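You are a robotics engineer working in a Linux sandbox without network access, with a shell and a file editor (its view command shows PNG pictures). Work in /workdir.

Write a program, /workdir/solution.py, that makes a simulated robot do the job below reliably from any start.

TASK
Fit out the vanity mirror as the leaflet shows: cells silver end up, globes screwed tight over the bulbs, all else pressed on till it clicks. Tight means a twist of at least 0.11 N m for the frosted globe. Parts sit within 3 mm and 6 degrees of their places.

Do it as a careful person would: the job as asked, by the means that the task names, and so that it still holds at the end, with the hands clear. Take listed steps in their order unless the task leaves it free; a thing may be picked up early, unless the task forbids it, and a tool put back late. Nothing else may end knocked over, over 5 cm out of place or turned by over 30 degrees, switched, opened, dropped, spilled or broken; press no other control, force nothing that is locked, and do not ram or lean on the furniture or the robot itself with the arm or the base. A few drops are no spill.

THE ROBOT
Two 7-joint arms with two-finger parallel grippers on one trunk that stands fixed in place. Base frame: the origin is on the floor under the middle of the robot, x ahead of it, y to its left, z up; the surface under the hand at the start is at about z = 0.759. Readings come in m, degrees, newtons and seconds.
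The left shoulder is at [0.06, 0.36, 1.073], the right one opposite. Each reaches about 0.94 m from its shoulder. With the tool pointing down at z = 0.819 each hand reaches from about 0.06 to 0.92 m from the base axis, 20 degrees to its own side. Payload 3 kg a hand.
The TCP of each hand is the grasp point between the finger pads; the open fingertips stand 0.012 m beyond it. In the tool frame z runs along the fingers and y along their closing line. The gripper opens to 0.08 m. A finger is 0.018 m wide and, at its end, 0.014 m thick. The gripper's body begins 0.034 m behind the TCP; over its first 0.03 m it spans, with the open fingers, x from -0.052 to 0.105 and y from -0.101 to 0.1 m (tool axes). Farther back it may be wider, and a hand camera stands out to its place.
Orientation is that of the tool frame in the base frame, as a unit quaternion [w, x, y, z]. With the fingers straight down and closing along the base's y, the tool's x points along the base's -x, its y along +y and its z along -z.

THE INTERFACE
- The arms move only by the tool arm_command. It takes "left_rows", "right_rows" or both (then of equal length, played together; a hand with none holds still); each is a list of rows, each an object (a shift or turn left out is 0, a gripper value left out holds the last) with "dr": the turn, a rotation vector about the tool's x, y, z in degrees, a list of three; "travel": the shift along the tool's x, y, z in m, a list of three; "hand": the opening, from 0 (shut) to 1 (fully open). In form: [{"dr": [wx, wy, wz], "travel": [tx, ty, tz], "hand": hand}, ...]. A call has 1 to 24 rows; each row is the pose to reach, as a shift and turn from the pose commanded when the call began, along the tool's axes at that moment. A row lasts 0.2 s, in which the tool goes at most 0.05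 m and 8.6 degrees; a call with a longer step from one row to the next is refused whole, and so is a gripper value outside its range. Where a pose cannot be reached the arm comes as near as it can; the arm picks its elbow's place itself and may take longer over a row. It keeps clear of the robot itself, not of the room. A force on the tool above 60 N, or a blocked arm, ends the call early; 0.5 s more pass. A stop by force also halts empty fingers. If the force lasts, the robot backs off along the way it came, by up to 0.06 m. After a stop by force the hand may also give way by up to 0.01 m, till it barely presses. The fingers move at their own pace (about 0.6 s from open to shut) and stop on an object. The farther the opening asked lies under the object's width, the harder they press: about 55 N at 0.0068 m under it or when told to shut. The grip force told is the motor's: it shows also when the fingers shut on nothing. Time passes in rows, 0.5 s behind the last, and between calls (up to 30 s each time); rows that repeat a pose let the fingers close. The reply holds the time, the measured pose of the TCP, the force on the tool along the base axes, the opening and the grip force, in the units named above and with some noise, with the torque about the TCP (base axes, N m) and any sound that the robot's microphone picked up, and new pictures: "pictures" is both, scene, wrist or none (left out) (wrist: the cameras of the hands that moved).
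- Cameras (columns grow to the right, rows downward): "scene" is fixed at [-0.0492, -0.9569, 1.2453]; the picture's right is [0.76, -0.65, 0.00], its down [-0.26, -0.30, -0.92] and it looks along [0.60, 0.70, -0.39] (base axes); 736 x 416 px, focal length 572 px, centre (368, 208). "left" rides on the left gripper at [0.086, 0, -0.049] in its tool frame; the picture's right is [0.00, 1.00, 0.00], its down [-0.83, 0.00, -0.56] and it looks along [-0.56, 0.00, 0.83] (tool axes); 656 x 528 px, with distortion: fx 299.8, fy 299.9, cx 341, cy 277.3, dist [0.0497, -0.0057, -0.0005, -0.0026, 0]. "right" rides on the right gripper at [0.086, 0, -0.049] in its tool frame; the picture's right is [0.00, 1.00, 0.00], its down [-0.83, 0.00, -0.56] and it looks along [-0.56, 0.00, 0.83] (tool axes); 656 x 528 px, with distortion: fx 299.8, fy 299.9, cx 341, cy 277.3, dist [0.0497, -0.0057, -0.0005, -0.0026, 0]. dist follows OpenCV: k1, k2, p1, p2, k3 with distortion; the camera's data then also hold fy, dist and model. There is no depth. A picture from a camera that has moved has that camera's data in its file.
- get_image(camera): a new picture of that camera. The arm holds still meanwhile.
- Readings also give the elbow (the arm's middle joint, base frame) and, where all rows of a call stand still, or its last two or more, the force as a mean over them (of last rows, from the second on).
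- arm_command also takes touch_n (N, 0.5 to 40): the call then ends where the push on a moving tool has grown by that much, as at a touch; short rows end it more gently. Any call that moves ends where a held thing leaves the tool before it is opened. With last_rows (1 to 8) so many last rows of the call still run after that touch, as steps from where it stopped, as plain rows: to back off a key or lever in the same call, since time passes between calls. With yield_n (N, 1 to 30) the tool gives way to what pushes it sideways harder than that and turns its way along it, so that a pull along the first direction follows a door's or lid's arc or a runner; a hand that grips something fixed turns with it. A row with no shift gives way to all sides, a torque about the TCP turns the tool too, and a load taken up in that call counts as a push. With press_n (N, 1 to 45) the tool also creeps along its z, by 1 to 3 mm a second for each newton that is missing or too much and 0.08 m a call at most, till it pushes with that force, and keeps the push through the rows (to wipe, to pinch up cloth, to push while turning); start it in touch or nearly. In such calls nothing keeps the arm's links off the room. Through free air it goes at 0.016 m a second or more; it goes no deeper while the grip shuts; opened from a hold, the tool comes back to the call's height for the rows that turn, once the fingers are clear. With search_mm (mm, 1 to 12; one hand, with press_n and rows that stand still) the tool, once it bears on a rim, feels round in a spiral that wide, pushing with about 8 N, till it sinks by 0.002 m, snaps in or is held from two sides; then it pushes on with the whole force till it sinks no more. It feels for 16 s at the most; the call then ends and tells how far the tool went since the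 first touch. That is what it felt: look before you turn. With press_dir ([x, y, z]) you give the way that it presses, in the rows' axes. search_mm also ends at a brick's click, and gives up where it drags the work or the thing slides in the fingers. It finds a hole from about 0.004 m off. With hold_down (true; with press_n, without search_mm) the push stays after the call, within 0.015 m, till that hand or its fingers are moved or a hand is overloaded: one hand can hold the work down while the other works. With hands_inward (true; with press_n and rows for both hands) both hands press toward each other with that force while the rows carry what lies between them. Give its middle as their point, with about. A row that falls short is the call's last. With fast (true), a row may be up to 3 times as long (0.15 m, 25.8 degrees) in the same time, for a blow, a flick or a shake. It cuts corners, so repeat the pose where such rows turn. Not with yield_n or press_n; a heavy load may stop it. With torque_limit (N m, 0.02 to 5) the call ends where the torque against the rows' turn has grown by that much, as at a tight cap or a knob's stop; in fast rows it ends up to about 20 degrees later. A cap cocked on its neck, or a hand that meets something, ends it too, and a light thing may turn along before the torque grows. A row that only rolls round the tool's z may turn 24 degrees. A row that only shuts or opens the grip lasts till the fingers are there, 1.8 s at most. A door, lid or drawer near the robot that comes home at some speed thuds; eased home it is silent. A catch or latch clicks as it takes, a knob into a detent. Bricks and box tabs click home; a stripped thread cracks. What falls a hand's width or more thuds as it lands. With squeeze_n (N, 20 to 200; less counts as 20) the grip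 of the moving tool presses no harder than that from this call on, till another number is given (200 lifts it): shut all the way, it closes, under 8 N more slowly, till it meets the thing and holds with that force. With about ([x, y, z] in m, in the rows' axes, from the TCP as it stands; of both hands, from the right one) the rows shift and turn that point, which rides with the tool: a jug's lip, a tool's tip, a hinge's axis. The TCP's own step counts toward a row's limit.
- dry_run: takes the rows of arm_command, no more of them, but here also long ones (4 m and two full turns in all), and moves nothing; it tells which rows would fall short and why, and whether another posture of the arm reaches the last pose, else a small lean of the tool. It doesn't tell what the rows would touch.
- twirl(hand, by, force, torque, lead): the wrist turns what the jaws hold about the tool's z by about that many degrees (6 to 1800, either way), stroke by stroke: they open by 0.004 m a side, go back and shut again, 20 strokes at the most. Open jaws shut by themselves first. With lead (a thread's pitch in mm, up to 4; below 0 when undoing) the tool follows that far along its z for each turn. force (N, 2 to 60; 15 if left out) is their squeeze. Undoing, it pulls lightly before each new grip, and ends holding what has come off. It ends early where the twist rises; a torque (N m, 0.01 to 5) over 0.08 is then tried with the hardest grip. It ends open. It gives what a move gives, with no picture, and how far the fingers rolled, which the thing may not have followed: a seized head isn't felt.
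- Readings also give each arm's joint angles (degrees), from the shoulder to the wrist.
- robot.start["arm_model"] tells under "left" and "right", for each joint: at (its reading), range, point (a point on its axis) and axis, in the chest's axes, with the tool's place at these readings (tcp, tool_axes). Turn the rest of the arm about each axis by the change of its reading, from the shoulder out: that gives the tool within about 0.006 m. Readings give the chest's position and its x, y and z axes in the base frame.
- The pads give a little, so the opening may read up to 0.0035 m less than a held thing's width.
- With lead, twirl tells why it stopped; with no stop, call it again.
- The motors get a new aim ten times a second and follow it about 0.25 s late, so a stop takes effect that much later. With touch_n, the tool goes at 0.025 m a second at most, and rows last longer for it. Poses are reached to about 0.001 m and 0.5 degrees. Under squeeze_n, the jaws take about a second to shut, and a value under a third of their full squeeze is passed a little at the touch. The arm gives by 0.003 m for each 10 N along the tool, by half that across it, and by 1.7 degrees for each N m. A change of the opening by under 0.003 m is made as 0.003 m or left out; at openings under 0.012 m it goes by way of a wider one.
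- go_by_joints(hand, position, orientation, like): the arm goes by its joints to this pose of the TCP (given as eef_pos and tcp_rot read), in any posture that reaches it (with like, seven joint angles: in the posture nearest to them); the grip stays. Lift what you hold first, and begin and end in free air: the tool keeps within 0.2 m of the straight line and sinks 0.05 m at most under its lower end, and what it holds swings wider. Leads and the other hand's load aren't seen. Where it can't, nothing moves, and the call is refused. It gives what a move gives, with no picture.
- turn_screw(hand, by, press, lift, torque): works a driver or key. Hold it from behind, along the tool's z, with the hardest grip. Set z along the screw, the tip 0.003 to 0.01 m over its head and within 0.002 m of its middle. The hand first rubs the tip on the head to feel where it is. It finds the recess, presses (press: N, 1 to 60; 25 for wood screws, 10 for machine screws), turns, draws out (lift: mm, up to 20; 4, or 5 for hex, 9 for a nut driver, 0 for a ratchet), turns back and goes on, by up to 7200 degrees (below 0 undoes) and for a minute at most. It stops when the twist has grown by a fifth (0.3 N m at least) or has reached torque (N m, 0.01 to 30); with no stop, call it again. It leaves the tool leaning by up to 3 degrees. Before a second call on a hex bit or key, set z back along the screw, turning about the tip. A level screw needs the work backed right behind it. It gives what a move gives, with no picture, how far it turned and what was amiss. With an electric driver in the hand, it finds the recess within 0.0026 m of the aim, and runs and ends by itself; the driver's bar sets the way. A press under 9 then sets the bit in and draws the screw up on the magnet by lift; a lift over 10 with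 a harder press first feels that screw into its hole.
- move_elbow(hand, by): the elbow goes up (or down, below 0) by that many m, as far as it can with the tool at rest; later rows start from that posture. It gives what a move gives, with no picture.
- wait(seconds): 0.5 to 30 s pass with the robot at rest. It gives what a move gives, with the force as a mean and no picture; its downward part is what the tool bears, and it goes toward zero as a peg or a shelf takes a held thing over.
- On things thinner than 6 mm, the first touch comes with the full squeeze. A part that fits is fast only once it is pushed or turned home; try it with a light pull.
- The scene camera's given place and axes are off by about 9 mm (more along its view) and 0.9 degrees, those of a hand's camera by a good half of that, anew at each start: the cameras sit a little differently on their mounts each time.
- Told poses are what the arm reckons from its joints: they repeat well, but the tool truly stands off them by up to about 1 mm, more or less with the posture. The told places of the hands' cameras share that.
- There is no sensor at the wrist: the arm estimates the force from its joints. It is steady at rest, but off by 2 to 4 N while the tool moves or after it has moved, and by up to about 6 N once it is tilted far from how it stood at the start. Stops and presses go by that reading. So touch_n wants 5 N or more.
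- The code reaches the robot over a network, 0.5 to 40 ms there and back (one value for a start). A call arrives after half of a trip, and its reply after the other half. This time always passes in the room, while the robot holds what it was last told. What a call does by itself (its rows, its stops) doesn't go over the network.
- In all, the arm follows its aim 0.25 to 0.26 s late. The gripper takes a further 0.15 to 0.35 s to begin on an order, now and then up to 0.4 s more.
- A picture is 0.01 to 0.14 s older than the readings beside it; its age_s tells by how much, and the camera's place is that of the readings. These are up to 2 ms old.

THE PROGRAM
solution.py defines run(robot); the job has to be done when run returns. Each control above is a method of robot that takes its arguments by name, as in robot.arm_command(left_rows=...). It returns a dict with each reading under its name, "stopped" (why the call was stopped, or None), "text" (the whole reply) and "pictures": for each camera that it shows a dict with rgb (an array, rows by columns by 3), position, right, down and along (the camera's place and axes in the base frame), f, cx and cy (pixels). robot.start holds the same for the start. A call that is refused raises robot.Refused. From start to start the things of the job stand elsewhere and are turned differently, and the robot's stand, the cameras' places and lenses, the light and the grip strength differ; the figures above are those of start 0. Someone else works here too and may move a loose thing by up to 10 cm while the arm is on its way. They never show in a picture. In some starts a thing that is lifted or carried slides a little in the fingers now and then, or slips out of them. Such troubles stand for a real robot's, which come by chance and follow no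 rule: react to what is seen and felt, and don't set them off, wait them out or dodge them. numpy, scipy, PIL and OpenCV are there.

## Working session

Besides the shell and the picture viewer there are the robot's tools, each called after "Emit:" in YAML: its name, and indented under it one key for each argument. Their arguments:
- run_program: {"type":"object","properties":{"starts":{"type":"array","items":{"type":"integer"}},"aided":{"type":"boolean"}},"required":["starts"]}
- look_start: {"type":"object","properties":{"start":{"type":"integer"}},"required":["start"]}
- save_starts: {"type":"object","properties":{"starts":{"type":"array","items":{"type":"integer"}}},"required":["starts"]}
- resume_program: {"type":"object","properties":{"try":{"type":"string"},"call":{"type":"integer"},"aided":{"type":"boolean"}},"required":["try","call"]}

Start 0 reads:
t: 0.0
left_eef_pos: [0.5522, 0.1459, 1.0469]
left_tcp_rot: [0.001, -0.001, 1.0, 0.0]
left_contact_force: [0.0, 0.0, 0.0]
left_wrist_torque: [0.0, 0.0, 0.0]
left_grip_width: 0.0799
left_finger_force: 0.0
left_joint angles: [16.7, -0.4, 6.9, 122.8, 0.0, 57.6, 23.6]
left_elbow: [0.133, 0.3278, 1.39]
right_eef_pos: [0.5054, -0.2402, 1.0998]
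right_tcp_rot: [0.0, 0.0, 1.0, 0.0]
right_contact_force: [0.0, 0.0, 0.0]
right_wrist_torque: [0.0, 0.0, 0.0]
right_grip_width: 0.0799
right_finger_force: 0.1
right_joint angles: [5.9, -16.3, 8.5, 131.9, 2.7, 64.3, 12.9]
right_elbow: [0.049, -0.3489, 1.399]
chest position: [0.0001, 0.0002, 1.0731]
chest axes: [[1.0, 0.0002, 0.0], [-0.0002, 1.0, 0.0], [0.0, 0.0, 1.0]]
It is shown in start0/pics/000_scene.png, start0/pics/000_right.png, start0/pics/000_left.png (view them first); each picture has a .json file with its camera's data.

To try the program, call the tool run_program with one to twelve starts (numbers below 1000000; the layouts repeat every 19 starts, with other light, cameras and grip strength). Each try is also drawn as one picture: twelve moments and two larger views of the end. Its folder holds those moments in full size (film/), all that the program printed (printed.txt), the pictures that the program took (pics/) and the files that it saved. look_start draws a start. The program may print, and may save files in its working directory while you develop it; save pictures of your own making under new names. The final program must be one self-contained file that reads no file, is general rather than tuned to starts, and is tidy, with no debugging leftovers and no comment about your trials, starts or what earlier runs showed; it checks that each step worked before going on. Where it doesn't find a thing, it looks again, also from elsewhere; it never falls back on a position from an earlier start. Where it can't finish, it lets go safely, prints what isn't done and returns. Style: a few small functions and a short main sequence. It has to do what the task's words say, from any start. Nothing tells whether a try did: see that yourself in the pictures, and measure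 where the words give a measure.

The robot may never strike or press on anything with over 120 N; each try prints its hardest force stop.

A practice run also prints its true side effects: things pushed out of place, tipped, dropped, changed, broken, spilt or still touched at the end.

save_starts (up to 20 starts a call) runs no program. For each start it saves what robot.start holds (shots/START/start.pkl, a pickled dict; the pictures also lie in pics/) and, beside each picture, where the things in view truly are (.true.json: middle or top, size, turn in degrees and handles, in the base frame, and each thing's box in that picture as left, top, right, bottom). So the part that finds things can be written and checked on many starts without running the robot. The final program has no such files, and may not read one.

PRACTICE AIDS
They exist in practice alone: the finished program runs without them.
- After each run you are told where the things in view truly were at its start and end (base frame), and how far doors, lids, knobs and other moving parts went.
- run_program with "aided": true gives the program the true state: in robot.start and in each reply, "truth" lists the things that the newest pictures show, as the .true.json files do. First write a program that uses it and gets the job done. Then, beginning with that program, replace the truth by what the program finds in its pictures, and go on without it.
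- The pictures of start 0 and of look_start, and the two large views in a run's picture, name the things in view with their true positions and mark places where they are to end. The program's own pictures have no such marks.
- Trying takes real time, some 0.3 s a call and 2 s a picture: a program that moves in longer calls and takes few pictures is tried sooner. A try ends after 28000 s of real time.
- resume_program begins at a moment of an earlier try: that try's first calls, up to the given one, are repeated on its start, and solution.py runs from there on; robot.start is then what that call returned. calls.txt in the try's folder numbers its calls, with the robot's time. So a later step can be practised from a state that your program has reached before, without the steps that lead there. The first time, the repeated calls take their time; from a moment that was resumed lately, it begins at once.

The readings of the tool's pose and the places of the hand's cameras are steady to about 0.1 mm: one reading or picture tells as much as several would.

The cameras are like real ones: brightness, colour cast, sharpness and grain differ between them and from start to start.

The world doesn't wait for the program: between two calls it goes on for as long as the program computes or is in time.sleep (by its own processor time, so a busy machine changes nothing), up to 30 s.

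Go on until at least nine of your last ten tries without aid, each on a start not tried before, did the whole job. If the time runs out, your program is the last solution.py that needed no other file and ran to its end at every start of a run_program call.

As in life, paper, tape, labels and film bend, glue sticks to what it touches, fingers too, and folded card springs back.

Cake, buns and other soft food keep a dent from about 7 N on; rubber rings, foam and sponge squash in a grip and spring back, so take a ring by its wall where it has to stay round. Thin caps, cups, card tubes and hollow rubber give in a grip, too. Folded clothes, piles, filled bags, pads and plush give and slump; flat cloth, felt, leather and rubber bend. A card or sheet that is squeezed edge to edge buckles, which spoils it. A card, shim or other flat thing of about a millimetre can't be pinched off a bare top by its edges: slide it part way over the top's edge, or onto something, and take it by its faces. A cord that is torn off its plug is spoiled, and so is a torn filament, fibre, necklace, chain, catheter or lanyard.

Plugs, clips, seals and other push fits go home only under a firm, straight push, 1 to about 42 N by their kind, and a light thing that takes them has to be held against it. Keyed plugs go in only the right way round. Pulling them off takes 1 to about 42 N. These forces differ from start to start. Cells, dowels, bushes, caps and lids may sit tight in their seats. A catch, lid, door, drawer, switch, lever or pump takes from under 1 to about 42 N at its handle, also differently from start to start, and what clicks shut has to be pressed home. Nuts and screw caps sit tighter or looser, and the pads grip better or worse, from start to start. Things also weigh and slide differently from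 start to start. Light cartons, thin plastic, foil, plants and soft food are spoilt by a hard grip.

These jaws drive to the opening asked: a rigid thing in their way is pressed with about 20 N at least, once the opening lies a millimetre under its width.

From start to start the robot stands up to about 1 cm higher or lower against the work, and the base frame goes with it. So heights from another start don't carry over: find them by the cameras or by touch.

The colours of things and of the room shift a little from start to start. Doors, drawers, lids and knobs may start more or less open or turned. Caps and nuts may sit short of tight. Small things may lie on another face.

```bash
cd /workdir; ls -laR . | head -60; cat start0/pics/*.json; nproc; free -g; python3 -c "import cv2, scipy, numpy; print(cv2.__version__, scipy.__version__, numpy.__version__)"
```

```text
.:
total 16
drwxr-xr-x  4 agent agent 4096 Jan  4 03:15 .
drwxr-xr-x 22 root  root  4096 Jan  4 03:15 ..
drwxr-xr-x  2 agent agent 4096 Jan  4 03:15 pics
drwxr-xr-x  3 agent agent 4096 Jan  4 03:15 start0

./pics:
total 8
drwxr-xr-x 2 agent agent 4096 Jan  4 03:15 .
drwxr-xr-x 4 agent agent 4096 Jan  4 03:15 ..

./start0:
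total 12
drwxr-xr-x 3 agent agent 4096 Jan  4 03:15 .
drwxr-xr-x 4 agent agent 4096 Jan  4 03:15 ..
drwxr-xr-x 2 agent agent 4096 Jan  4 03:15 pics

./start0/pics:
total 1384
drwxr-xr-x 2 agent agent   4096 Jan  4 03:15 .
drwxr-xr-x 3 agent agent   4096 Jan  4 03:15 ..
-rw-r--r-- 1 agent agent    274 Jan  1  1970 000_left.json
-rw-r--r-- 1 agent agent 444537 Jan  1  1970 000_left.png
-rw-r--r-- 1 agent agent    273 Jan  1  1970 000_right.json
-rw-r--r-- 1 agent agent 464960 Jan  1  1970 000_right.png
-rw-r--r-- 1 agent agent    197 Jan  1  1970 000_scene.json
-rw-r--r-- 1 agent agent 481784 Jan  1  1970 000_scene.png
{"position": [0.4669, 0.1457, 1.0943], "right": [-0.0006, 1.0, -0.0002], "down": [0.826, 0.0006, 0.5638], "along": [0.5637, 0.0001, -0.826], "f": 299.8, "cx": 341.0, "cy": 277.3, "fy": 299.9, "dist": [0.0497, -0.0057, -0.0005, -0.0026, 0], "model": "radial", "age_s": 0.028}{"position": [0.4189, -0.24, 1.1484], "right": [0.0006, 1.0, -0.0], "down": [0.8269, -0.0005, 0.5624], "along": [0.5624, -0.0004, -0.8269], "f": 299.8, "cx": 341.0, "cy": 277.3, "fy": 299.9, "dist": [0.0497, -0.0057, -0.0005, -0.0026, 0], "model": "radial", "age_s": 0.024}{"position": [-0.0492, -0.9569, 1.2453], "right": [0.758, -0.6522, 0.0], "down": [-0.257, -0.2987, -0.9191], "along": [0.5995, 0.6967, -0.394], "f": 571.5, "cx": 368.0, "cy": 208.0, "age_s": 0.047}2
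               total        used        free      shared  buff/cache   available
Mem:               3           0           3           0           0           3
Swap:              0           0           0
4.12.0 1.16.1 2.3.5
```

View /workdir/start0/pics/000_scene.png

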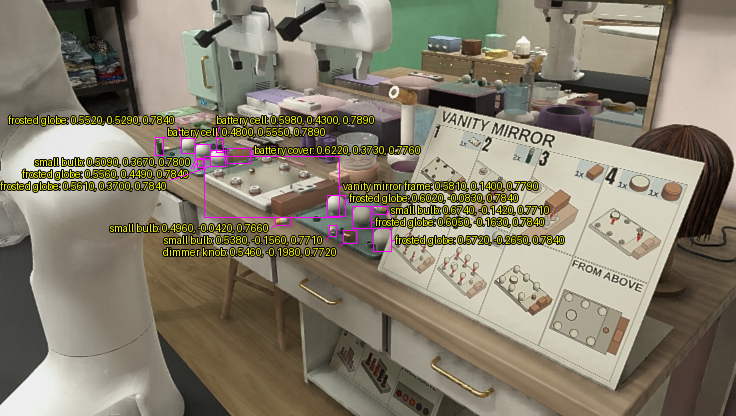

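View /workdir/start0/pics/000_right.png

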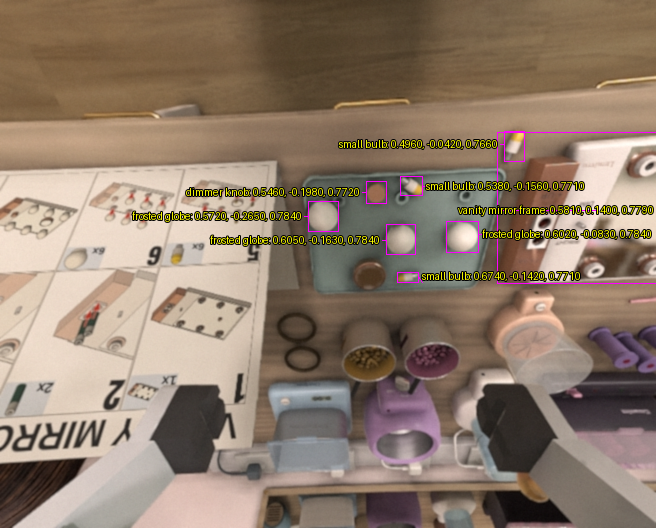

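View /workdir/start0/pics/000_left.png

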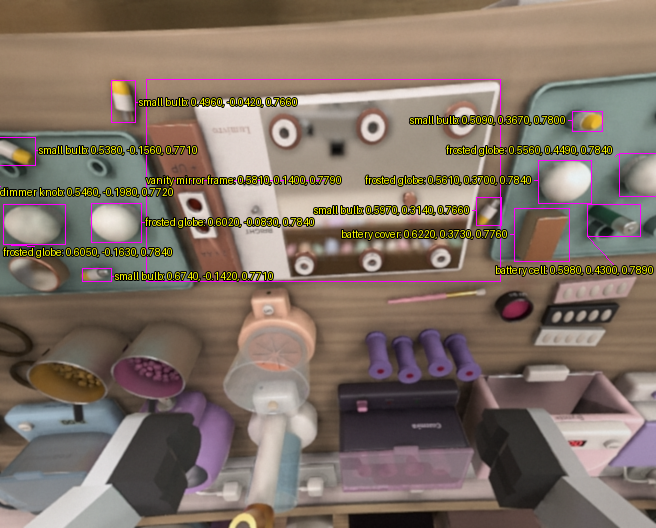

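Emit:
save_starts:
  starts: [0,1,2,3,4,5,6,7,8,9,10,11,12,13,14,15,16,17,18]

```text
shots/0: start.pkl, pics/000_scene.true.json, pics/000_right.true.json, pics/000_left.true.json
shots/1: start.pkl, pics/000_scene.true.json, pics/000_right.true.json, pics/000_left.true.json
shots/2: start.pkl, pics/000_scene.true.json, pics/000_right.true.json, pics/000_left.true.json
shots/3: start.pkl, pics/000_scene.true.json, pics/000_right.true.json, pics/000_left.true.json
shots/4: start.pkl, pics/000_scene.true.json, pics/000_right.true.json, pics/000_left.true.json
shots/5: start.pkl, pics/000_scene.true.json, pics/000_right.true.json, pics/000_left.true.json
shots/6: start.pkl, pics/000_scene.true.json, pics/000_right.true.json, pics/000_left.true.json
shots/7: start.pkl, pics/000_scene.true.json, pics/000_right.true.json, pics/000_left.true.json
shots/8: start.pkl, pics/000_scene.true.json, pics/000_right.true.json, pics/000_left.true.json
shots/9: start.pkl, pics/000_scene.true.json, pics/000_right.true.json, pics/000_left.true.json
shots/10: start.pkl, pics/000_scene.true.json, pics/000_right.true.json, pics/000_left.true.json
shots/11: start.pkl, pics/000_scene.true.json, pics/000_right.true.json, pics/000_left.true.json
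shots/12: start.pkl, pics/000_scene.true.json, pics/000_right.true.json, pics/000_left.true.json
shots/13: start.pkl, pics/000_scene.true.json, pics/000_right.true.json, pics/000_left.true.json
shots/14: start.pkl, pics/000_scene.true.json, pics/000_right.true.json, pics/000_left.true.json
shots/15: start.pkl, pics/000_scene.true.json, pics/000_right.true.json, pics/000_left.true.json
shots/16: start.pkl, pics/000_scene.true.json, pics/000_right.true.json, pics/000_left.true.json
shots/17: start.pkl, pics/000_scene.true.json, pics/000_right.true.json, pics/000_left.true.json
shots/18: start.pkl, pics/000_scene.true.json, pics/000_right.true.json, pics/000_left.true.json
```

```bash
cd /workdir; ls -R shots/0; for f in shots/0/pics/*.true.json; do echo $f; cat $f; echo; done; python3 -c "
import pickle
s=pickle.load(open('shots/0/start.pkl','rb'))
for k,v in s.items():
    if k=='pictures':
        for c,p in v.items(): print(c,{a:(b if a!='rgb' else b.shape) for a,b in p.items()})
    else: print(k,v)
"
```

```text
shots/0:
pics
start.pkl

shots/0/pics:
000_left.json
000_left.png
000_left.true.json
000_right.json
000_right.png
000_right.true.json
000_scene.json
000_scene.png
000_scene.true.json
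shots/0/pics/000_left.true.json
{"time_s": 0.0, "things": [{"name": "vanity mirror frame", "centre": [0.581, 0.14, 0.779], "size": [0.302, 0.19, 0.04], "yaw": -87.0, "tilt": 0, "foot_top_z": [0.759, 0.799], "box": [146, 79, 500, 281]}, {"name": "battery cell", "centre": [0.48, 0.555, 0.789], "size": [0.014, 0.014, 0.05], "yaw": 54.0, "tilt": 0, "foot_top_z": [0.764, 0.815]}, {"name": "battery cell", "centre": [0.598, 0.43, 0.789], "size": [0.014, 0.014, 0.05], "yaw": 81.0, "tilt": 0, "foot_top_z": [0.764, 0.815], "box": [587, 204, 640, 236]}, {"name": "small bulb", "centre": [0.674, -0.142, 0.771], "size": [0.013, 0.013, 0.031], "yaw": -76.0, "tilt": 90, "foot_top_z": [0.764, 0.777], "box": [82, 268, 111, 281]}, {"name": "small bulb", "centre": [0.597, 0.314, 0.766], "size": [0.013, 0.013, 0.031], "yaw": -26.0, "tilt": 90, "foot_top_z": [0.759, 0.772], "box": [476, 197, 501, 225]}, {"name": "small bulb", "centre": [0.496, -0.042, 0.766], "size": [0.013, 0.013, 0.031], "yaw": 170.0, "tilt": 90, "foot_top_z": [0.759, 0.772], "box": [111, 80, 135, 122]}, {"name": "small bulb", "centre": [0.509, 0.367, 0.78], "size": [0.013, 0.013, 0.031], "yaw": -87.0, "tilt": 0, "foot_top_z": [0.764, 0.795], "box": [572, 111, 602, 131]}, {"name": "small bulb", "centre": [0.538, -0.156, 0.771], "size": [0.013, 0.013, 0.031], "yaw": 72.0, "tilt": 90, "foot_top_z": [0.764, 0.777], "box": [-15, 137, 35, 165]}, {"name": "frosted globe", "centre": [0.552, 0.529, 0.784], "size": [0.036, 0.036, 0.039], "yaw": -87.0, "tilt": 0, "foot_top_z": [0.764, 0.803]}, {"name": "frosted globe", "centre": [0.602, -0.083, 0.784], "size": [0.036, 0.036, 0.039], "yaw": -88.0, "tilt": 0, "foot_top_z": [0.764, 0.803], "box": [91, 203, 141, 242]}, {"name": "frosted globe", "centre": [0.556, 0.449, 0.784], "size": [0.036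, 0.036, 0.039], "yaw": -87.0, "tilt": 0, "foot_top_z": [0.764, 0.803], "box": [619, 153, 685, 196]}, {"name": "frosted globe", "centre": [0.605, -0.163, 0.784], "size": [0.036, 0.036, 0.039], "yaw": -88.0, "tilt": 0, "foot_top_z": [0.764, 0.803], "box": [3, 204, 65, 244]}, {"name": "frosted globe", "centre": [0.561, 0.37, 0.784], "size": [0.036, 0.036, 0.039], "yaw": -87.0, "tilt": 0, "foot_top_z": [0.764, 0.803], "box": [538, 160, 591, 203]}, {"name": "frosted globe", "centre": [0.572, -0.265, 0.784], "size": [0.036, 0.036, 0.039], "yaw": 13.0, "tilt": 0, "foot_top_z": [0.764, 0.803]}, {"name": "battery cover", "centre": [0.622, 0.373, 0.776], "size": [0.03, 0.053, 0.024], "yaw": -87.0, "tilt": 0, "foot_top_z": [0.764, 0.788], "box": [514, 208, 569, 261]}, {"name": "dimmer knob", "centre": [0.546, -0.198, 0.772], "size": [0.024, 0.024, 0.016], "yaw": -134.0, "tilt": 0, "foot_top_z": [0.764, 0.78], "box": [-17, 154, -10, 171]}]}
shots/0/pics/000_right.true.json
{"time_s": 0.0, "things": [{"name": "vanity mirror frame", "centre": [0.581, 0.14, 0.779], "size": [0.302, 0.19, 0.04], "yaw": -87.0, "tilt": 0, "foot_top_z": [0.759, 0.799], "box": [497, 132, 693, 283]}, {"name": "battery cell", "centre": [0.48, 0.555, 0.789], "size": [0.014, 0.014, 0.05], "yaw": 54.0, "tilt": 0, "foot_top_z": [0.764, 0.815]}, {"name": "battery cell", "centre": [0.598, 0.43, 0.789], "size": [0.014, 0.014, 0.05], "yaw": 81.0, "tilt": 0, "foot_top_z": [0.764, 0.815]}, {"name": "small bulb", "centre": [0.674, -0.142, 0.771], "size": [0.013, 0.013, 0.031], "yaw": -76.0, "tilt": 90, "foot_top_z": [0.764, 0.777], "box": [397, 272, 418, 282]}, {"name": "small bulb", "centre": [0.597, 0.314, 0.766], "size": [0.013, 0.013, 0.031], "yaw": -26.0, "tilt": 90, "foot_top_z": [0.759, 0.772]}, {"name": "small bulb",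 "centre": [0.496, -0.042, 0.766], "size": [0.013, 0.013, 0.031], "yaw": 170.0, "tilt": 90, "foot_top_z": [0.759, 0.772], "box": [504, 131, 524, 161]}, {"name": "small bulb", "centre": [0.509, 0.367, 0.78], "size": [0.013, 0.013, 0.031], "yaw": -87.0, "tilt": 0, "foot_top_z": [0.764, 0.795]}, {"name": "small bulb", "centre": [0.538, -0.156, 0.771], "size": [0.013, 0.013, 0.031], "yaw": 72.0, "tilt": 90, "foot_top_z": [0.764, 0.777], "box": [400, 176, 422, 195]}, {"name": "frosted globe", "centre": [0.552, 0.529, 0.784], "size": [0.036, 0.036, 0.039], "yaw": -87.0, "tilt": 0, "foot_top_z": [0.764, 0.803]}, {"name": "frosted globe", "centre": [0.602, -0.083, 0.784], "size": [0.036, 0.036, 0.039], "yaw": -88.0, "tilt": 0, "foot_top_z": [0.764, 0.803], "box": [446, 221, 478, 252]}, {"name": "frosted globe", "centre": [0.556, 0.449, 0.784], "size": [0.036, 0.036, 0.039], "yaw": -87.0, "tilt": 0, "foot_top_z": [0.764, 0.803]}, {"name": "frosted globe", "centre": [0.605, -0.163, 0.784], "size": [0.036, 0.036, 0.039], "yaw": -88.0, "tilt": 0, "foot_top_z": [0.764, 0.803], "box": [386, 224, 415, 254]}, {"name": "frosted globe", "centre": [0.561, 0.37, 0.784], "size": [0.036, 0.036, 0.039], "yaw": -87.0, "tilt": 0, "foot_top_z": [0.764, 0.803]}, {"name": "frosted globe", "centre": [0.572, -0.265, 0.784], "size": [0.036, 0.036, 0.039], "yaw": 13.0, "tilt": 0, "foot_top_z": [0.764, 0.803], "box": [308, 201, 338, 231]}, {"name": "battery cover", "centre": [0.622, 0.373, 0.776], "size": [0.03, 0.053, 0.024], "yaw": -87.0, "tilt": 0, "foot_top_z": [0.764, 0.788]}, {"name": "dimmer knob", "centre": [0.546, -0.198, 0.772], "size": [0.024, 0.024, 0.016], "yaw": -134.0, "tilt": 0, "foot_top_z": [0.764, 0.78], "box": [366, 181, 386, 203]}]}
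shots/0/pics/000_scene.true.json
{"time_s": 0.0, "things": [{"name": "vanity mirror frame", "centre": [0.581, 0.14, 0.779], "size": [0.302, 0.19, 0.04], "yaw": -87.0, "tilt": 0, "foot_top_z": [0.759, 0.799], "box": [204, 156, 339, 217]}, {"name": "battery cell", "centre": [0.48, 0.555, 0.789], "size": [0.014, 0.014, 0.05], "yaw": 54.0, "tilt": 0, "foot_top_z": [0.764, 0.815], "box": [155, 137, 163, 155]}, {"name": "battery cell", "centre": [0.598, 0.43, 0.789], "size": [0.014, 0.014, 0.05], "yaw": 81.0, "tilt": 0, "foot_top_z": [0.764, 0.815], "box": [216, 138, 223, 152]}, {"name": "small bulb", "centre": [0.674, -0.142, 0.771], "size": [0.013, 0.013, 0.031], "yaw": -76.0, "tilt": 90, "foot_top_z": [0.764, 0.777], "box": [373, 206, 387, 214]}, {"name": "small bulb", "centre": [0.597, 0.314, 0.766], "size": [0.013, 0.013, 0.031], "yaw": -26.0, "tilt": 90, "foot_top_z": [0.759, 0.772]}, {"name": "small bulb", "centre": [0.496, -0.042, 0.766], "size": [0.013, 0.013, 0.031], "yaw": 170.0, "tilt": 90, "foot_top_z": [0.759, 0.772], "box": [275, 217, 290, 225]}, {"name": "small bulb", "centre": [0.509, 0.367, 0.78], "size": [0.013, 0.013, 0.031], "yaw": -87.0, "tilt": 0, "foot_top_z": [0.764, 0.795], "box": [197, 158, 203, 167]}, {"name": "small bulb", "centre": [0.538, -0.156, 0.771], "size": [0.013, 0.013, 0.031], "yaw": 72.0, "tilt": 90, "foot_top_z": [0.764, 0.777], "box": [329, 225, 336, 236]}, {"name": "frosted globe", "centre": [0.552, 0.529, 0.784], "size": [0.036, 0.036, 0.039], "yaw": -87.0, "tilt": 0, "foot_top_z": [0.764, 0.803], "box": [181, 138, 195, 153]}, {"name": "frosted globe", "centre": [0.602, -0.083, 0.784], "size": [0.036, 0.036, 0.039], "yaw": -88.0, "tilt": 0, "foot_top_z": [0.764, 0.803], "box": [327, 195, 345, 216]}, {"name": "frosted globe", "centre":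 [0.556, 0.449, 0.784], "size": [0.036, 0.036, 0.039], "yaw": -87.0, "tilt": 0, "foot_top_z": [0.764, 0.803], "box": [195, 144, 210, 159]}, {"name": "frosted globe", "centre": [0.605, -0.163, 0.784], "size": [0.036, 0.036, 0.039], "yaw": -88.0, "tilt": 0, "foot_top_z": [0.764, 0.803], "box": [352, 206, 371, 228]}, {"name": "frosted globe", "centre": [0.561, 0.37, 0.784], "size": [0.036, 0.036, 0.039], "yaw": -87.0, "tilt": 0, "foot_top_z": [0.764, 0.803], "box": [210, 150, 225, 166]}, {"name": "frosted globe", "centre": [0.572, -0.265, 0.784], "size": [0.036, 0.036, 0.039], "yaw": 13.0, "tilt": 0, "foot_top_z": [0.764, 0.803], "box": [373, 228, 391, 251]}, {"name": "battery cover", "centre": [0.622, 0.373, 0.776], "size": [0.03, 0.053, 0.024], "yaw": -87.0, "tilt": 0, "foot_top_z": [0.764, 0.788], "box": [227, 148, 250, 163]}, {"name": "dimmer knob", "centre": [0.546, -0.198, 0.772], "size": [0.024, 0.024, 0.016], "yaw": -134.0, "tilt": 0, "foot_top_z": [0.764, 0.78], "box": [343, 230, 356, 243]}]}
stopped None
text t: 0.0
left_eef_pos: [0.5522, 0.1459, 1.0469]
left_tcp_rot: [0.001, -0.001, 1.0, 0.0]
left_contact_force: [0.0, 0.0, 0.0]
left_wrist_torque: [0.0, 0.0, 0.0]
left_grip_width: 0.0799
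left_finger_force: 0.0
left_joint angles: [16.7, -0.4, 6.9, 122.8, 0.0, 57.6, 23.6]
left_elbow: [0.133, 0.3278, 1.39]
right_eef_pos: [0.5054, -0.2402, 1.0998]
right_tcp_rot: [0.0, 0.0, 1.0, 0.0]
right_contact_force: [0.0, 0.0, 0.0]
right_wrist_torque: [0.0, 0.0, 0.0]
right_grip_width: 0.0799
right_finger_force: 0.1
right_joint angles: [5.9, -16.3, 8.5, 131.9, 2.7, 64.3, 12.9]
right_elbow: [0.049, -0.3489, 1.399]
chest position: [0.0001, 0.0002, 1.0731]
chest axes: [[1.0, 0.0002, 0.0], [-0.0002, 1.0, 0.0], [0.0, 0.0, 1.0]]
t 0.0
left_eef_pos [0.5522, 0.1459, 1.0469]
left_tcp_rot [0.001, -0.001, 1.0, 0.0]
left_contact_force [0.0, 0.0, 0.0]
left_wrist_torque [0.0, 0.0, 0.0]
left_grip_width 0.0799
left_finger_force 0.0
left_joint angles [16.7, -0.4, 6.9, 122.8, 0.0, 57.6, 23.6]
left_elbow [0.133, 0.3278, 1.39]
right_eef_pos [0.5054, -0.2402, 1.0998]
right_tcp_rot [0.0, 0.0, 1.0, 0.0]
right_contact_force [0.0, 0.0, 0.0]
right_wrist_torque [0.0, 0.0, 0.0]
right_grip_width 0.0799
right_finger_force 0.1
right_joint angles [5.9, -16.3, 8.5, 131.9, 2.7, 64.3, 12.9]
right_elbow [0.049, -0.3489, 1.399]
chest position [0.0001, 0.0002, 1.0731]
chest axes [[1.0, 0.0002, 0.0], [-0.0002, 1.0, 0.0], [0.0, 0.0, 1.0]]
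scene {'position': array([-0.0492, -0.9569,  1.2453]), 'right': array([ 0.758 , -0.6522,  0.    ]), 'down': array([-0.257 , -0.2987, -0.9191]), 'along': array([ 0.5995,  0.6967, -0.394 ]), 'f': 571.5, 'cx': 368.0, 'cy': 208.0, 'age_s': 0.047, 'rgb': (416, 736, 3)}
right {'position': array([ 0.4189, -0.24  ,  1.1484]), 'right': array([ 6.e-04,  1.e+00, -0.e+00]), 'down': array([ 8.269e-01, -5.000e-04,  5.624e-01]), 'along': array([ 5.624e-01, -4.000e-04, -8.269e-01]), 'f': 299.8, 'cx': 341.0, 'cy': 277.3, 'fy': 299.9, 'dist': array([ 0.0497, -0.0057, -0.0005, -0.0026,  0.    ]), 'model': 'radial', 'age_s': 0.024, 'rgb': (528, 656, 3)}
left {'position': array([0.4669, 0.1457, 1.0943]), 'right': array([-6.e-04,  1.e+00, -2.e-04]), 'down': array([8.260e-01, 6.000e-04, 5.638e-01]), 'along': array([ 5.637e-01,  1.000e-04, -8.260e-01]), 'f': 299.8, 'cx': 341.0, 'cy': 277.3, 'fy': 299.9, 'dist': array([ 0.0497, -0.0057, -0.0005, -0.0026,  0.    ]), 'model': 'radial', 'age_s': 0.028, 'rgb': (528, 656, 3)}
arm_model {'left': {'at': [16.65, -0.44, 6.88, 122.76, 0.03, 57.62, 23.58], 'range': [[-164.0, 164.0], [-99.0, 99.0], [-164.0, 164.0], [6.0, 174.0], [-164.0, 164.0], [-33.0, 179.0], [-209.0, 119.0]], 'point': [[0.06, 0.36, 0.0], [0.06, 0.36, 0.0], [0.0577, 0.3607, 0.316], [0.1333, 0.3278, 0.3166], [0.4713, 0.1807, 0.181], [0.4713, 0.1807, 0.181], [0.5521, 0.1456, 0.0741]], 'axis': [[0.0, 0.0, -1.0], [0.2865, 0.9581, 0.0], [0.0074, -0.0022, -1.0], [0.3992, 0.9169, 0.0009], [-0.775, 0.3369, 0.5347], [0.3989, 0.917, 0.0005], [-0.0011, -0.0001, 1.0]], 'slides': [False, False, False, False, False, False, False], 'tcp': [0.5523, 0.1457, -0.0259], 'tool_axes': [[-1.0, -0.0012, -0.0011], [-0.0012, 1.0, 0.0001], [0.0011, 0.0001, -1.0]]}, 'right': {'at': [5.89, -16.29, 8.51, 131.9, 2.66,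 64.26, 12.91], 'range': [[-164.0, 164.0], [-99.0, 99.0], [-164.0, 164.0], [6.0, 174.0], [-164.0, 164.0], [-33.0, 179.0], [-209.0, 119.0]], 'point': [[0.06, -0.36, 0.0], [0.06, -0.36, 0.0], [-0.0282, -0.3691, 0.3033], [0.0485, -0.3489, 0.3262], [0.4196, -0.2599, 0.2336], [0.4196, -0.2599, 0.2336], [0.5054, -0.2402, 0.1266]], 'axis': [[0.0, 0.0, 1.0], [-0.1027, 0.9947, 0.0], [-0.2791, -0.0288, 0.9598], [-0.2428, 0.9692, -0.0415], [0.8779, 0.2013, -0.4344], [-0.2234, 0.9747, 0.0003], [-0.0003, 0.0002, -1.0]], 'slides': [False, False, False, False, False, False, False], 'tcp': [0.5053, -0.2402, 0.0266], 'tool_axes': [[-1.0, 0.0, 0.0003], [0.0, 1.0, 0.0002], [-0.0003, 0.0002, -1.0]]}}
```

```bash
cd /workdir; mkdir -p v; cat > mont.py <<'E'
import sys,cv2,numpy as np
def mont(files,out,cols=2,scale=1,crop=None):
    ims=[]
    for f in files:
        im=cv2.imread(f) if isinstance(f,str) else f
        if crop: im=im[crop[1]:crop[3],crop[0]:crop[2]]
        if scale!=1: im=cv2.resize(im,None,fx=scale,fy=scale,interpolation=cv2.INTER_CUBIC if scale>1 else cv2.INTER_AREA)
        ims.append(im)
    h=max(i.shape[0] for i in ims); w=max(i.shape[1] for i in ims)
    rows=(len(ims)+cols-1)//cols
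    M=np.zeros((rows*h,cols*w,3),np.uint8)
    for k,i in enumerate(ims):
        M[k//cols*h:k//cols*h+i.shape[0],k%cols*w:k%cols*w+i.shape[1]]=i
    cv2.imwrite(out,M)
E
python3 -c "
from mont import *
mont(['shots/0/pics/000_scene.png'],'v/a.png',1,4,(370,100,720,400))
mont(['shots/0/pics/000_left.png'],'v/b.png',1,2.5,(0,50,656,320))
"
python3 - <<'E'
import json
for s in range(19):
    th={}
    for c in ['scene','left','right']:
        for t in json.load(open(f'/workdir/shots/{s}/pics/000_{c}.true.json'))['things']:
            th[(t['name'],tuple(t['centre']))]=t
    print('---',s)
    for t in sorted(th.values(),key=lambda t:t['name']): print(' ',t['name'][-6:],t['centre'],t['yaw'],t['tilt'], t['size'] if 'frame' in t['name'] else '', end=';')
    print()
E
```

```text
--- 0
  y cell [0.48, 0.555, 0.789] 54.0 0 ;  y cell [0.598, 0.43, 0.789] 81.0 0 ;   cover [0.622, 0.373, 0.776] -87.0 0 ;  r knob [0.546, -0.198, 0.772] -134.0 0 ;   globe [0.552, 0.529, 0.784] -87.0 0 ;   globe [0.602, -0.083, 0.784] -88.0 0 ;   globe [0.556, 0.449, 0.784] -87.0 0 ;   globe [0.605, -0.163, 0.784] -88.0 0 ;   globe [0.561, 0.37, 0.784] -87.0 0 ;   globe [0.572, -0.265, 0.784] 13.0 0 ;  l bulb [0.674, -0.142, 0.771] -76.0 90 ;  l bulb [0.597, 0.314, 0.766] -26.0 90 ;  l bulb [0.496, -0.042, 0.766] 170.0 90 ;  l bulb [0.509, 0.367, 0.78] -87.0 0 ;  l bulb [0.538, -0.156, 0.771] 72.0 90 ;   frame [0.581, 0.14, 0.779] -87.0 0 [0.302, 0.19, 0.04];
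--- 1
  y cell [0.533, 0.592, 0.784] -158.0 0 ;  y cell [0.541, 0.478, 0.784] -81.0 0 ;   cover [0.552, 0.409, 0.771] -81.0 0 ;  r knob [0.645, -0.03, 0.767] -118.0 0 ;   globe [0.465, 0.557, 0.779] -81.0 0 ;   globe [0.566, -0.055, 0.779] -81.0 0 ;   globe [0.478, 0.478, 0.779] -81.0 0 ;   globe [0.648, -0.098, 0.779] 101.0 0 ;   globe [0.491, 0.399, 0.779] -81.0 0 ;   globe [0.487, -0.189, 0.774] 151.0 0 ;  l bulb [0.467, -0.093, 0.76] -97.0 90 ;  l bulb [0.435, 0.356, 0.765] 105.0 90 ;  l bulb [0.534, 0.001, 0.76] -22.0 90 ;  l bulb [0.585, 0.522, 0.76] -20.0 90 ;  l bulb [0.517, -0.088, 0.765] -160.0 90 ;   frame [0.538, 0.188, 0.774] -80.0 0 [0.302, 0.19, 0.04];
--- 2
  y cell [0.758, 0.487, 0.789] -104.0 0 ;  y cell [0.744, 0.388, 0.789] -98.0 0 ;   cover [0.735, 0.319, 0.776] -98.0 0 ;   globe [0.695, 0.486, 0.784] -98.0 0 ;   globe [0.612, -0.144, 0.784] -98.0 0 ;   globe [0.684, 0.407, 0.784] -98.0 0 ;   globe [0.601, -0.223, 0.784] -98.0 0 ;   globe [0.673, 0.327, 0.784] -98.0 0 ;   globe [0.59, -0.303, 0.784] -98.0 0 ;  l bulb [0.646, 0.518, 0.77] -25.0 90 ;  l bulb [0.726, -0.127, 0.765] 92.0 90 ;  l bulb [0.617, 0.392, 0.77] -137.0 90 ;  l bulb [0.547, -0.182, 0.77] -31.0 90 ;  l bulb [0.789, 0.315, 0.765] 83.0 90 ;  l bulb [0.574, -0.081, 0.765] -37.0 90 ;   frame [0.647, 0.1, 0.779] -100.0 0 [0.302, 0.19, 0.04];
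--- 3
  y cell [0.676, 0.441, 0.792] 157.0 0 ;  y cell [0.655, 0.332, 0.792] 31.0 0 ;   cover [0.617, 0.28, 0.779] -105.0 0 ;  r knob [0.371, -0.215, 0.775] -50.0 0 ;   globe [0.599, 0.451, 0.786] -105.0 0 ;   globe [0.443, -0.179, 0.786] -103.0 0 ;   globe [0.578, 0.373, 0.786] -105.0 0 ;   globe [0.515, -0.192, 0.786] 99.0 0 ;   globe [0.557, 0.296, 0.786] -105.0 0 ;   globe [0.406, -0.335, 0.786] -103.0 0 ;  l bulb [0.557, -0.153, 0.768] 135.0 90 ;  l bulb [0.488, 0.288, 0.773] 90.0 90 ;  l bulb [0.503, -0.395, 0.768] -111.0 90 ;  l bulb [0.505, 0.357, 0.773] 45.0 90 ;  l bulb [0.375, -0.101, 0.768] -173.0 90 ;   frame [0.487, 0.065, 0.782] -103.0 0 [0.302, 0.19, 0.04];
--- 4
  y cell [0.823, 0.612, 0.798] 48.0 0 ;  y cell [0.796, 0.462, 0.798] 107.0 0 ;   cover [0.789, 0.421, 0.785] -98.0 0 ;   globe [0.651, 0.611, 0.788] 91.0 0 ;   globe [0.666, -0.026, 0.793] -98.0 0 ;   globe [0.738, 0.509, 0.793] -98.0 0 ;   globe [0.656, -0.106, 0.793] -98.0 0 ;   globe [0.727, 0.43, 0.793] -98.0 0 ;   globe [0.645, -0.185, 0.793] -98.0 0 ;  l bulb [0.83, 0.574, 0.78] 2.0 90 ;  l bulb [0.55, -0.174, 0.775] -124.0 90 ;  l bulb [0.636, 0.479, 0.775] 55.0 90 ;  l bulb [0.739, -0.102, 0.78] 135.0 90 ;  l bulb [0.833, 0.371, 0.775] -155.0 90 ;  l bulb [0.57, -0.05, 0.775] -116.0 90 ;   frame [0.703, 0.185, 0.788] -100.0 0 [0.302, 0.19, 0.04];
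--- 5
  y cell [0.577, 0.542, 0.785] -87.0 0 ;  y cell [0.58, 0.482, 0.785] -87.0 0 ;   cover [0.583, 0.412, 0.772] -87.0 0 ;   globe [0.513, 0.568, 0.779] -87.0 0 ;   globe [0.571, -0.061, 0.779] -89.0 0 ;   globe [0.517, 0.489, 0.779] -87.0 0 ;   globe [0.573, -0.141, 0.779] -89.0 0 ;   globe [0.462, 0.436, 0.779] -170.0 0 ;   globe [0.574, -0.221, 0.779] -89.0 0 ;  l bulb [0.6, 0.575, 0.766] -105.0 90 ;  l bulb [0.449, -0.269, 0.761] -87.0 90 ;  l bulb [0.463, 0.374, 0.766] -173.0 90 ;  l bulb [0.507, -0.048, 0.766] 2.0 90 ;  l bulb [0.641, 0.453, 0.761] 99.0 90 ;  l bulb [0.458, -0.221, 0.761] 85.0 90 ;   frame [0.541, 0.17, 0.775] -89.0 0 [0.302, 0.19, 0.04];
--- 6
  y cell [0.569, 0.555, 0.781] 168.0 0 ;  y cell [0.559, 0.476, 0.781] -91.0 0 ;   cover [0.559, 0.406, 0.768] -91.0 0 ;  r knob [0.572, -0.066, 0.764] -94.0 0 ;   globe [0.499, 0.567, 0.775] -91.0 0 ;   globe [0.409, -0.093, 0.77] -8.0 0 ;   globe [0.498, 0.487, 0.775] -91.0 0 ;   globe [0.506, -0.121, 0.775] -94.0 0 ;   globe [0.497, 0.407, 0.775] -91.0 0 ;   globe [0.438, -0.219, 0.775] 123.0 0 ;  l bulb [0.448, -0.143, 0.762] -4.0 90 ;  l bulb [0.402, 0.441, 0.757] 142.0 90 ;  l bulb [0.572, -0.237, 0.762] 120.0 90 ;  l bulb [0.506, 0.377, 0.762] 173.0 90 ;  l bulb [0.594, -0.115, 0.762] -20.0 90 ;   frame [0.49, 0.178, 0.771] -92.0 0 [0.302, 0.19, 0.04];
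--- 7
  y cell [0.537, 0.746, 0.792] -59.0 0 ;  y cell [0.624, 0.632, 0.797] 71.0 0 ;   cover [0.636, 0.522, 0.784] -81.0 0 ;   globe [0.55, 0.671, 0.792] -81.0 0 ;   globe [0.58, 0.068, 0.792] -88.0 0 ;   globe [0.562, 0.592, 0.792] -81.0 0 ;   globe [0.583, -0.012, 0.792] -88.0 0 ;   globe [0.574, 0.513, 0.792] -81.0 0 ;   globe [0.587, -0.092, 0.792] -88.0 0 ;  l bulb [0.494, 0.644, 0.779] 18.0 90 ;  l bulb [0.532, 0.018, 0.779] -67.0 90 ;  l bulb [0.542, 0.477, 0.779] -77.0 90 ;  l bulb [0.655, -0.107, 0.779] 157.0 90 ;  l bulb [0.64, 0.577, 0.779] -57.0 90 ;  l bulb [0.486, 0.077, 0.774] 151.0 90 ;   frame [0.568, 0.285, 0.787] -89.0 0 [0.302, 0.19, 0.04];
--- 8
  y cell [0.567, 0.674, 0.791] 170.0 0 ;  y cell [0.566, 0.568, 0.791] -88.0 0 ;   cover [0.568, 0.498, 0.777] -88.0 0 ;  r knob [0.602, 0.023, 0.773] -92.0 0 ;   globe [0.474, 0.721, 0.78] 172.0 0 ;   globe [0.476, -0.065, 0.785] 93.0 0 ;   globe [0.504, 0.577, 0.785] -88.0 0 ;   globe [0.481, 0.02, 0.785] 74.0 0 ;   globe [0.506, 0.497, 0.785] -88.0 0 ;   globe [0.535, -0.115, 0.785] -92.0 0 ;  l bulb [0.61, -0.02, 0.772] 178.0 90 ;  l bulb [0.629, 0.51, 0.767] 71.0 90 ;  l bulb [0.43, 0.054, 0.767] -97.0 90 ;  l bulb [0.435, 0.543, 0.772] -6.0 90 ;  l bulb [0.597, -0.015, 0.772] -11.0 90 ;   frame [0.518, 0.264, 0.78] -87.0 0 [0.302, 0.19, 0.04];
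--- 9
  y cell [0.483, 0.595, 0.793] -79.0 0 ;  y cell [0.494, 0.536, 0.793] -79.0 0 ;   cover [0.508, 0.468, 0.78] -79.0 0 ;  r knob [0.619, 0.059, 0.776] -178.0 0 ;   globe [0.489, 0.643, 0.787] 89.0 0 ;   globe [0.55, 0.015, 0.787] -79.0 0 ;   globe [0.432, 0.534, 0.787] -79.0 0 ;   globe [0.638, -0.022, 0.787] -159.0 0 ;   globe [0.447, 0.456, 0.787] -79.0 0 ;   globe [0.58, -0.142, 0.787] -79.0 0 ;  mirror [0.634, -0.091, 0.776] -79.0 0 ;  l bulb [0.476, -0.155, 0.769] -100.0 90 ;  l bulb [0.554, 0.557, 0.769] -76.0 90 ;  l bulb [0.461, -0.03, 0.769] -104.0 90 ;  l bulb [0.468, -0.079, 0.769] 120.0 90 ;   frame [0.512, 0.235, 0.783] -79.0 0 [0.302, 0.19, 0.04];
--- 10
  y cell [0.686, 0.566, 0.781] 73.0 0 ;  y cell [0.665, 0.446, 0.781] -97.0 0 ;   cover [0.656, 0.377, 0.768] -97.0 0 ;   globe [0.614, 0.543, 0.776] -97.0 0 ;   globe [0.548, -0.079, 0.776] -98.0 0 ;   globe [0.604, 0.464, 0.776] -97.0 0 ;   globe [0.538, -0.158, 0.776] -98.0 0 ;   globe [0.595, 0.384, 0.776] -97.0 0 ;   globe [0.47, -0.2, 0.776] 33.0 0 ;  l bulb [0.731, 0.572, 0.758] -46.0 90 ;  l bulb [0.665, -0.04, 0.758] -98.0 90 ;  l bulb [0.536, 0.448, 0.763] 80.0 90 ;  l bulb [0.604, -0.266, 0.763] 31.0 90 ;  l bulb [0.554, 0.427, 0.763] -36.0 90 ;  l bulb [0.442, -0.142, 0.758] 39.0 90 ;   frame [0.588, 0.159, 0.771] -100.0 0 [0.302, 0.19, 0.04];
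--- 11
  y cell [0.707, 0.571, 0.789] -96.0 0 ;  y cell [0.701, 0.512, 0.789] -96.0 0 ;   cover [0.694, 0.442, 0.775] -96.0 0 ;   globe [0.649, 0.608, 0.783] -96.0 0 ;   globe [0.571, -0.017, 0.783] -92.0 0 ;   globe [0.641, 0.528, 0.783] -96.0 0 ;   globe [0.569, -0.097, 0.783] -92.0 0 ;   globe [0.632, 0.448, 0.783] -96.0 0 ;   globe [0.566, -0.177, 0.783] -92.0 0 ;  l bulb [0.714, 0.621, 0.77] -1.0 90 ;  l bulb [0.519, 0.006, 0.77] -19.0 90 ;  l bulb [0.715, 0.477, 0.77] 132.0 90 ;  l bulb [0.695, 0.006, 0.765] -91.0 90 ;  l bulb [0.602, 0.379, 0.765] 136.0 90 ;  l bulb [0.693, -0.066, 0.765] -95.0 90 ;   frame [0.612, 0.205, 0.778] -95.0 0 [0.302, 0.19, 0.04];
--- 12
  y cell [0.643, 0.422, 0.799] -96.0 0 ;  y cell [0.637, 0.362, 0.799] -96.0 0 ;   cover [0.63, 0.293, 0.786] -96.0 0 ;   globe [0.584, 0.458, 0.793] -96.0 0 ;   globe [0.521, -0.159, 0.793] -96.0 0 ;   globe [0.576, 0.378, 0.793] -96.0 0 ;   globe [0.513, -0.238, 0.793] -96.0 0 ;   globe [0.469, 0.307, 0.788] 173.0 0 ;   globe [0.505, -0.318, 0.793] -96.0 0 ;  l bulb [0.498, 0.499, 0.775] -97.0 90 ;  l bulb [0.588, -0.136, 0.78] -133.0 90 ;  l bulb [0.608, 0.237, 0.775] -166.0 90 ;  l bulb [0.582, -0.355, 0.78] 123.0 90 ;  l bulb [0.686, 0.39, 0.775] 76.0 90 ;  l bulb [0.418, -0.231, 0.775] 61.0 90 ;   frame [0.535, 0.058, 0.789] -96.0 0 [0.302, 0.19, 0.04];
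--- 13
  y cell [0.681, 0.572, 0.787] 38.0 0 ;  y cell [0.672, 0.486, 0.787] -90.0 0 ;   cover [0.672, 0.416, 0.773] -90.0 0 ;   globe [0.61, 0.576, 0.781] -90.0 0 ;   globe [0.614, -0.033, 0.781] -89.0 0 ;   globe [0.61, 0.496, 0.781] -90.0 0 ;   globe [0.615, -0.113, 0.781] -89.0 0 ;   globe [0.61, 0.416, 0.781] -90.0 0 ;   globe [0.616, -0.193, 0.781] -89.0 0 ;  l bulb [0.717, 0.534, 0.763] -6.0 90 ;  l bulb [0.514, -0.004, 0.763] 64.0 90 ;  l bulb [0.516, 0.475, 0.763] 72.0 90 ;  l bulb [0.514, -0.142, 0.763] 70.0 90 ;  l bulb [0.558, 0.416, 0.777] -90.0 0 ;  l bulb [0.686, -0.008, 0.768] 69.0 90 ;   frame [0.596, 0.185, 0.776] -87.0 0 [0.302, 0.19, 0.04];
--- 14
  y cell [0.711, 0.539, 0.799] -89.0 0 ;  y cell [0.712, 0.479, 0.799] -89.0 0 ;   cover [0.713, 0.409, 0.786] -89.0 0 ;   globe [0.649, 0.568, 0.794] -89.0 0 ;   globe [0.535, -0.026, 0.789] 12.0 0 ;   globe [0.65, 0.488, 0.794] -89.0 0 ;   globe [0.638, -0.143, 0.794] -88.0 0 ;   globe [0.651, 0.408, 0.794] -89.0 0 ;   globe [0.641, -0.223, 0.794] -88.0 0 ;  l bulb [0.595, 0.594, 0.781] -85.0 94 ;  l bulb [0.532, -0.154, 0.775] 67.0 90 ;  l bulb [0.593, 0.429, 0.78] -133.0 90 ;  l bulb [0.699, -0.131, 0.78] -136.0 90 ;  l bulb [0.545, 0.387, 0.775] -87.0 90 ;  l bulb [0.588, -0.19, 0.78] 0.0 90 ;   frame [0.64, 0.173, 0.789] -92.0 0 [0.302, 0.19, 0.04];
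--- 15
  y cell [0.659, 0.469, 0.791] -91.0 0 ;  y cell [0.658, 0.409, 0.791] -91.0 0 ;   cover [0.657, 0.339, 0.778] -91.0 0 ;   globe [0.498, 0.504, 0.781] -1.0 0 ;   globe [0.626, -0.11, 0.786] -96.0 0 ;   globe [0.596, 0.42, 0.786] -91.0 0 ;   globe [0.618, -0.19, 0.786] -96.0 0 ;   globe [0.595, 0.34, 0.786] -91.0 0 ;   globe [0.61, -0.269, 0.786] -96.0 0 ;  l bulb [0.669, 0.509, 0.773] -156.0 90 ;  l bulb [0.654, -0.084, 0.773] -85.0 90 ;  l bulb [0.71, 0.424, 0.768] -117.0 90 ;  l bulb [0.562, -0.225, 0.773] 60.0 90 ;  l bulb [0.673, 0.286, 0.768] 74.0 90 ;  l bulb [0.568, -0.289, 0.773] 17.0 90 ;   frame [0.601, 0.11, 0.781] -91.0 0 [0.302, 0.19, 0.04];
--- 16
  y cell [0.58, 0.671, 0.798] 102.0 0 ;  y cell [0.586, 0.582, 0.798] -87.0 0 ;   cover [0.589, 0.512, 0.784] -87.0 0 ;   globe [0.458, 0.644, 0.792] 59.0 1 ;   globe [0.567, 0.052, 0.792] -89.0 0 ;   globe [0.523, 0.589, 0.792] -87.0 0 ;   globe [0.568, -0.028, 0.792] -89.0 0 ;   globe [0.527, 0.509, 0.792] -87.0 0 ;   globe [0.57, -0.108, 0.792] -89.0 0 ;  l bulb [0.596, 0.703, 0.779] 86.0 90 ;  l bulb [0.462, -0.134, 0.774] -98.0 90 ;  l bulb [0.419, 0.566, 0.774] 48.0 90 ;  l bulb [0.503, -0.078, 0.779] -80.0 90 ;  l bulb [0.571, 0.481, 0.779] -88.0 90 ;  l bulb [0.623, -0.008, 0.779] -169.0 90 ;   frame [0.531, 0.274, 0.787] -90.0 0 [0.302, 0.19, 0.04];
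--- 17
  y cell [0.543, 0.564, 0.795] 121.0 0 ;  y cell [0.565, 0.461, 0.795] -51.0 0 ;   cover [0.558, 0.405, 0.782] -80.0 0 ;   globe [0.469, 0.552, 0.79] -80.0 0 ;   globe [0.549, -0.058, 0.79] -82.0 0 ;   globe [0.483, 0.473, 0.79] -80.0 0 ;   globe [0.561, -0.137, 0.79] -82.0 0 ;   globe [0.497, 0.394, 0.79] -80.0 0 ;   globe [0.65, -0.23, 0.79] -107.0 0 ;  l bulb [0.508, 0.625, 0.771] -136.0 90 ;  l bulb [0.522, -0.258, 0.776] -97.0 90 ;  l bulb [0.392, 0.36, 0.771] 98.0 90 ;  l bulb [0.61, -0.03, 0.776] -175.0 90 ;  l bulb [0.427, 0.419, 0.776] -58.0 90 ;  l bulb [0.488, -0.033, 0.776] -76.0 90 ;   frame [0.499, 0.172, 0.785] -80.0 0 [0.302, 0.19, 0.04];
--- 18
  y cell [0.657, 0.534, 0.791] -179.0 0 ;  y cell [0.641, 0.429, 0.791] -87.0 0 ;   cover [0.645, 0.359, 0.777] -87.0 0 ;  r knob [0.558, -0.17, 0.773] 158.0 0 ;   globe [0.575, 0.515, 0.785] -87.0 0 ;   globe [0.61, -0.105, 0.785] -86.0 0 ;   globe [0.579, 0.436, 0.785] -87.0 0 ;   globe [0.616, -0.184, 0.785] -86.0 0 ;   globe [0.583, 0.356, 0.785] -87.0 0 ;   globe [0.621, -0.264, 0.785] -86.0 0 ;  l bulb [0.658, -0.162, 0.772] 27.0 90 ;  l bulb [0.665, 0.411, 0.772] 30.0 90 ;  l bulb [0.706, -0.043, 0.767] -170.0 90 ;  l bulb [0.484, 0.314, 0.767] 69.0 90 ;  l bulb [0.682, -0.287, 0.772] 140.0 90 ;   frame [0.596, 0.13, 0.78] -87.0 0 [0.302, 0.19, 0.04];
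```

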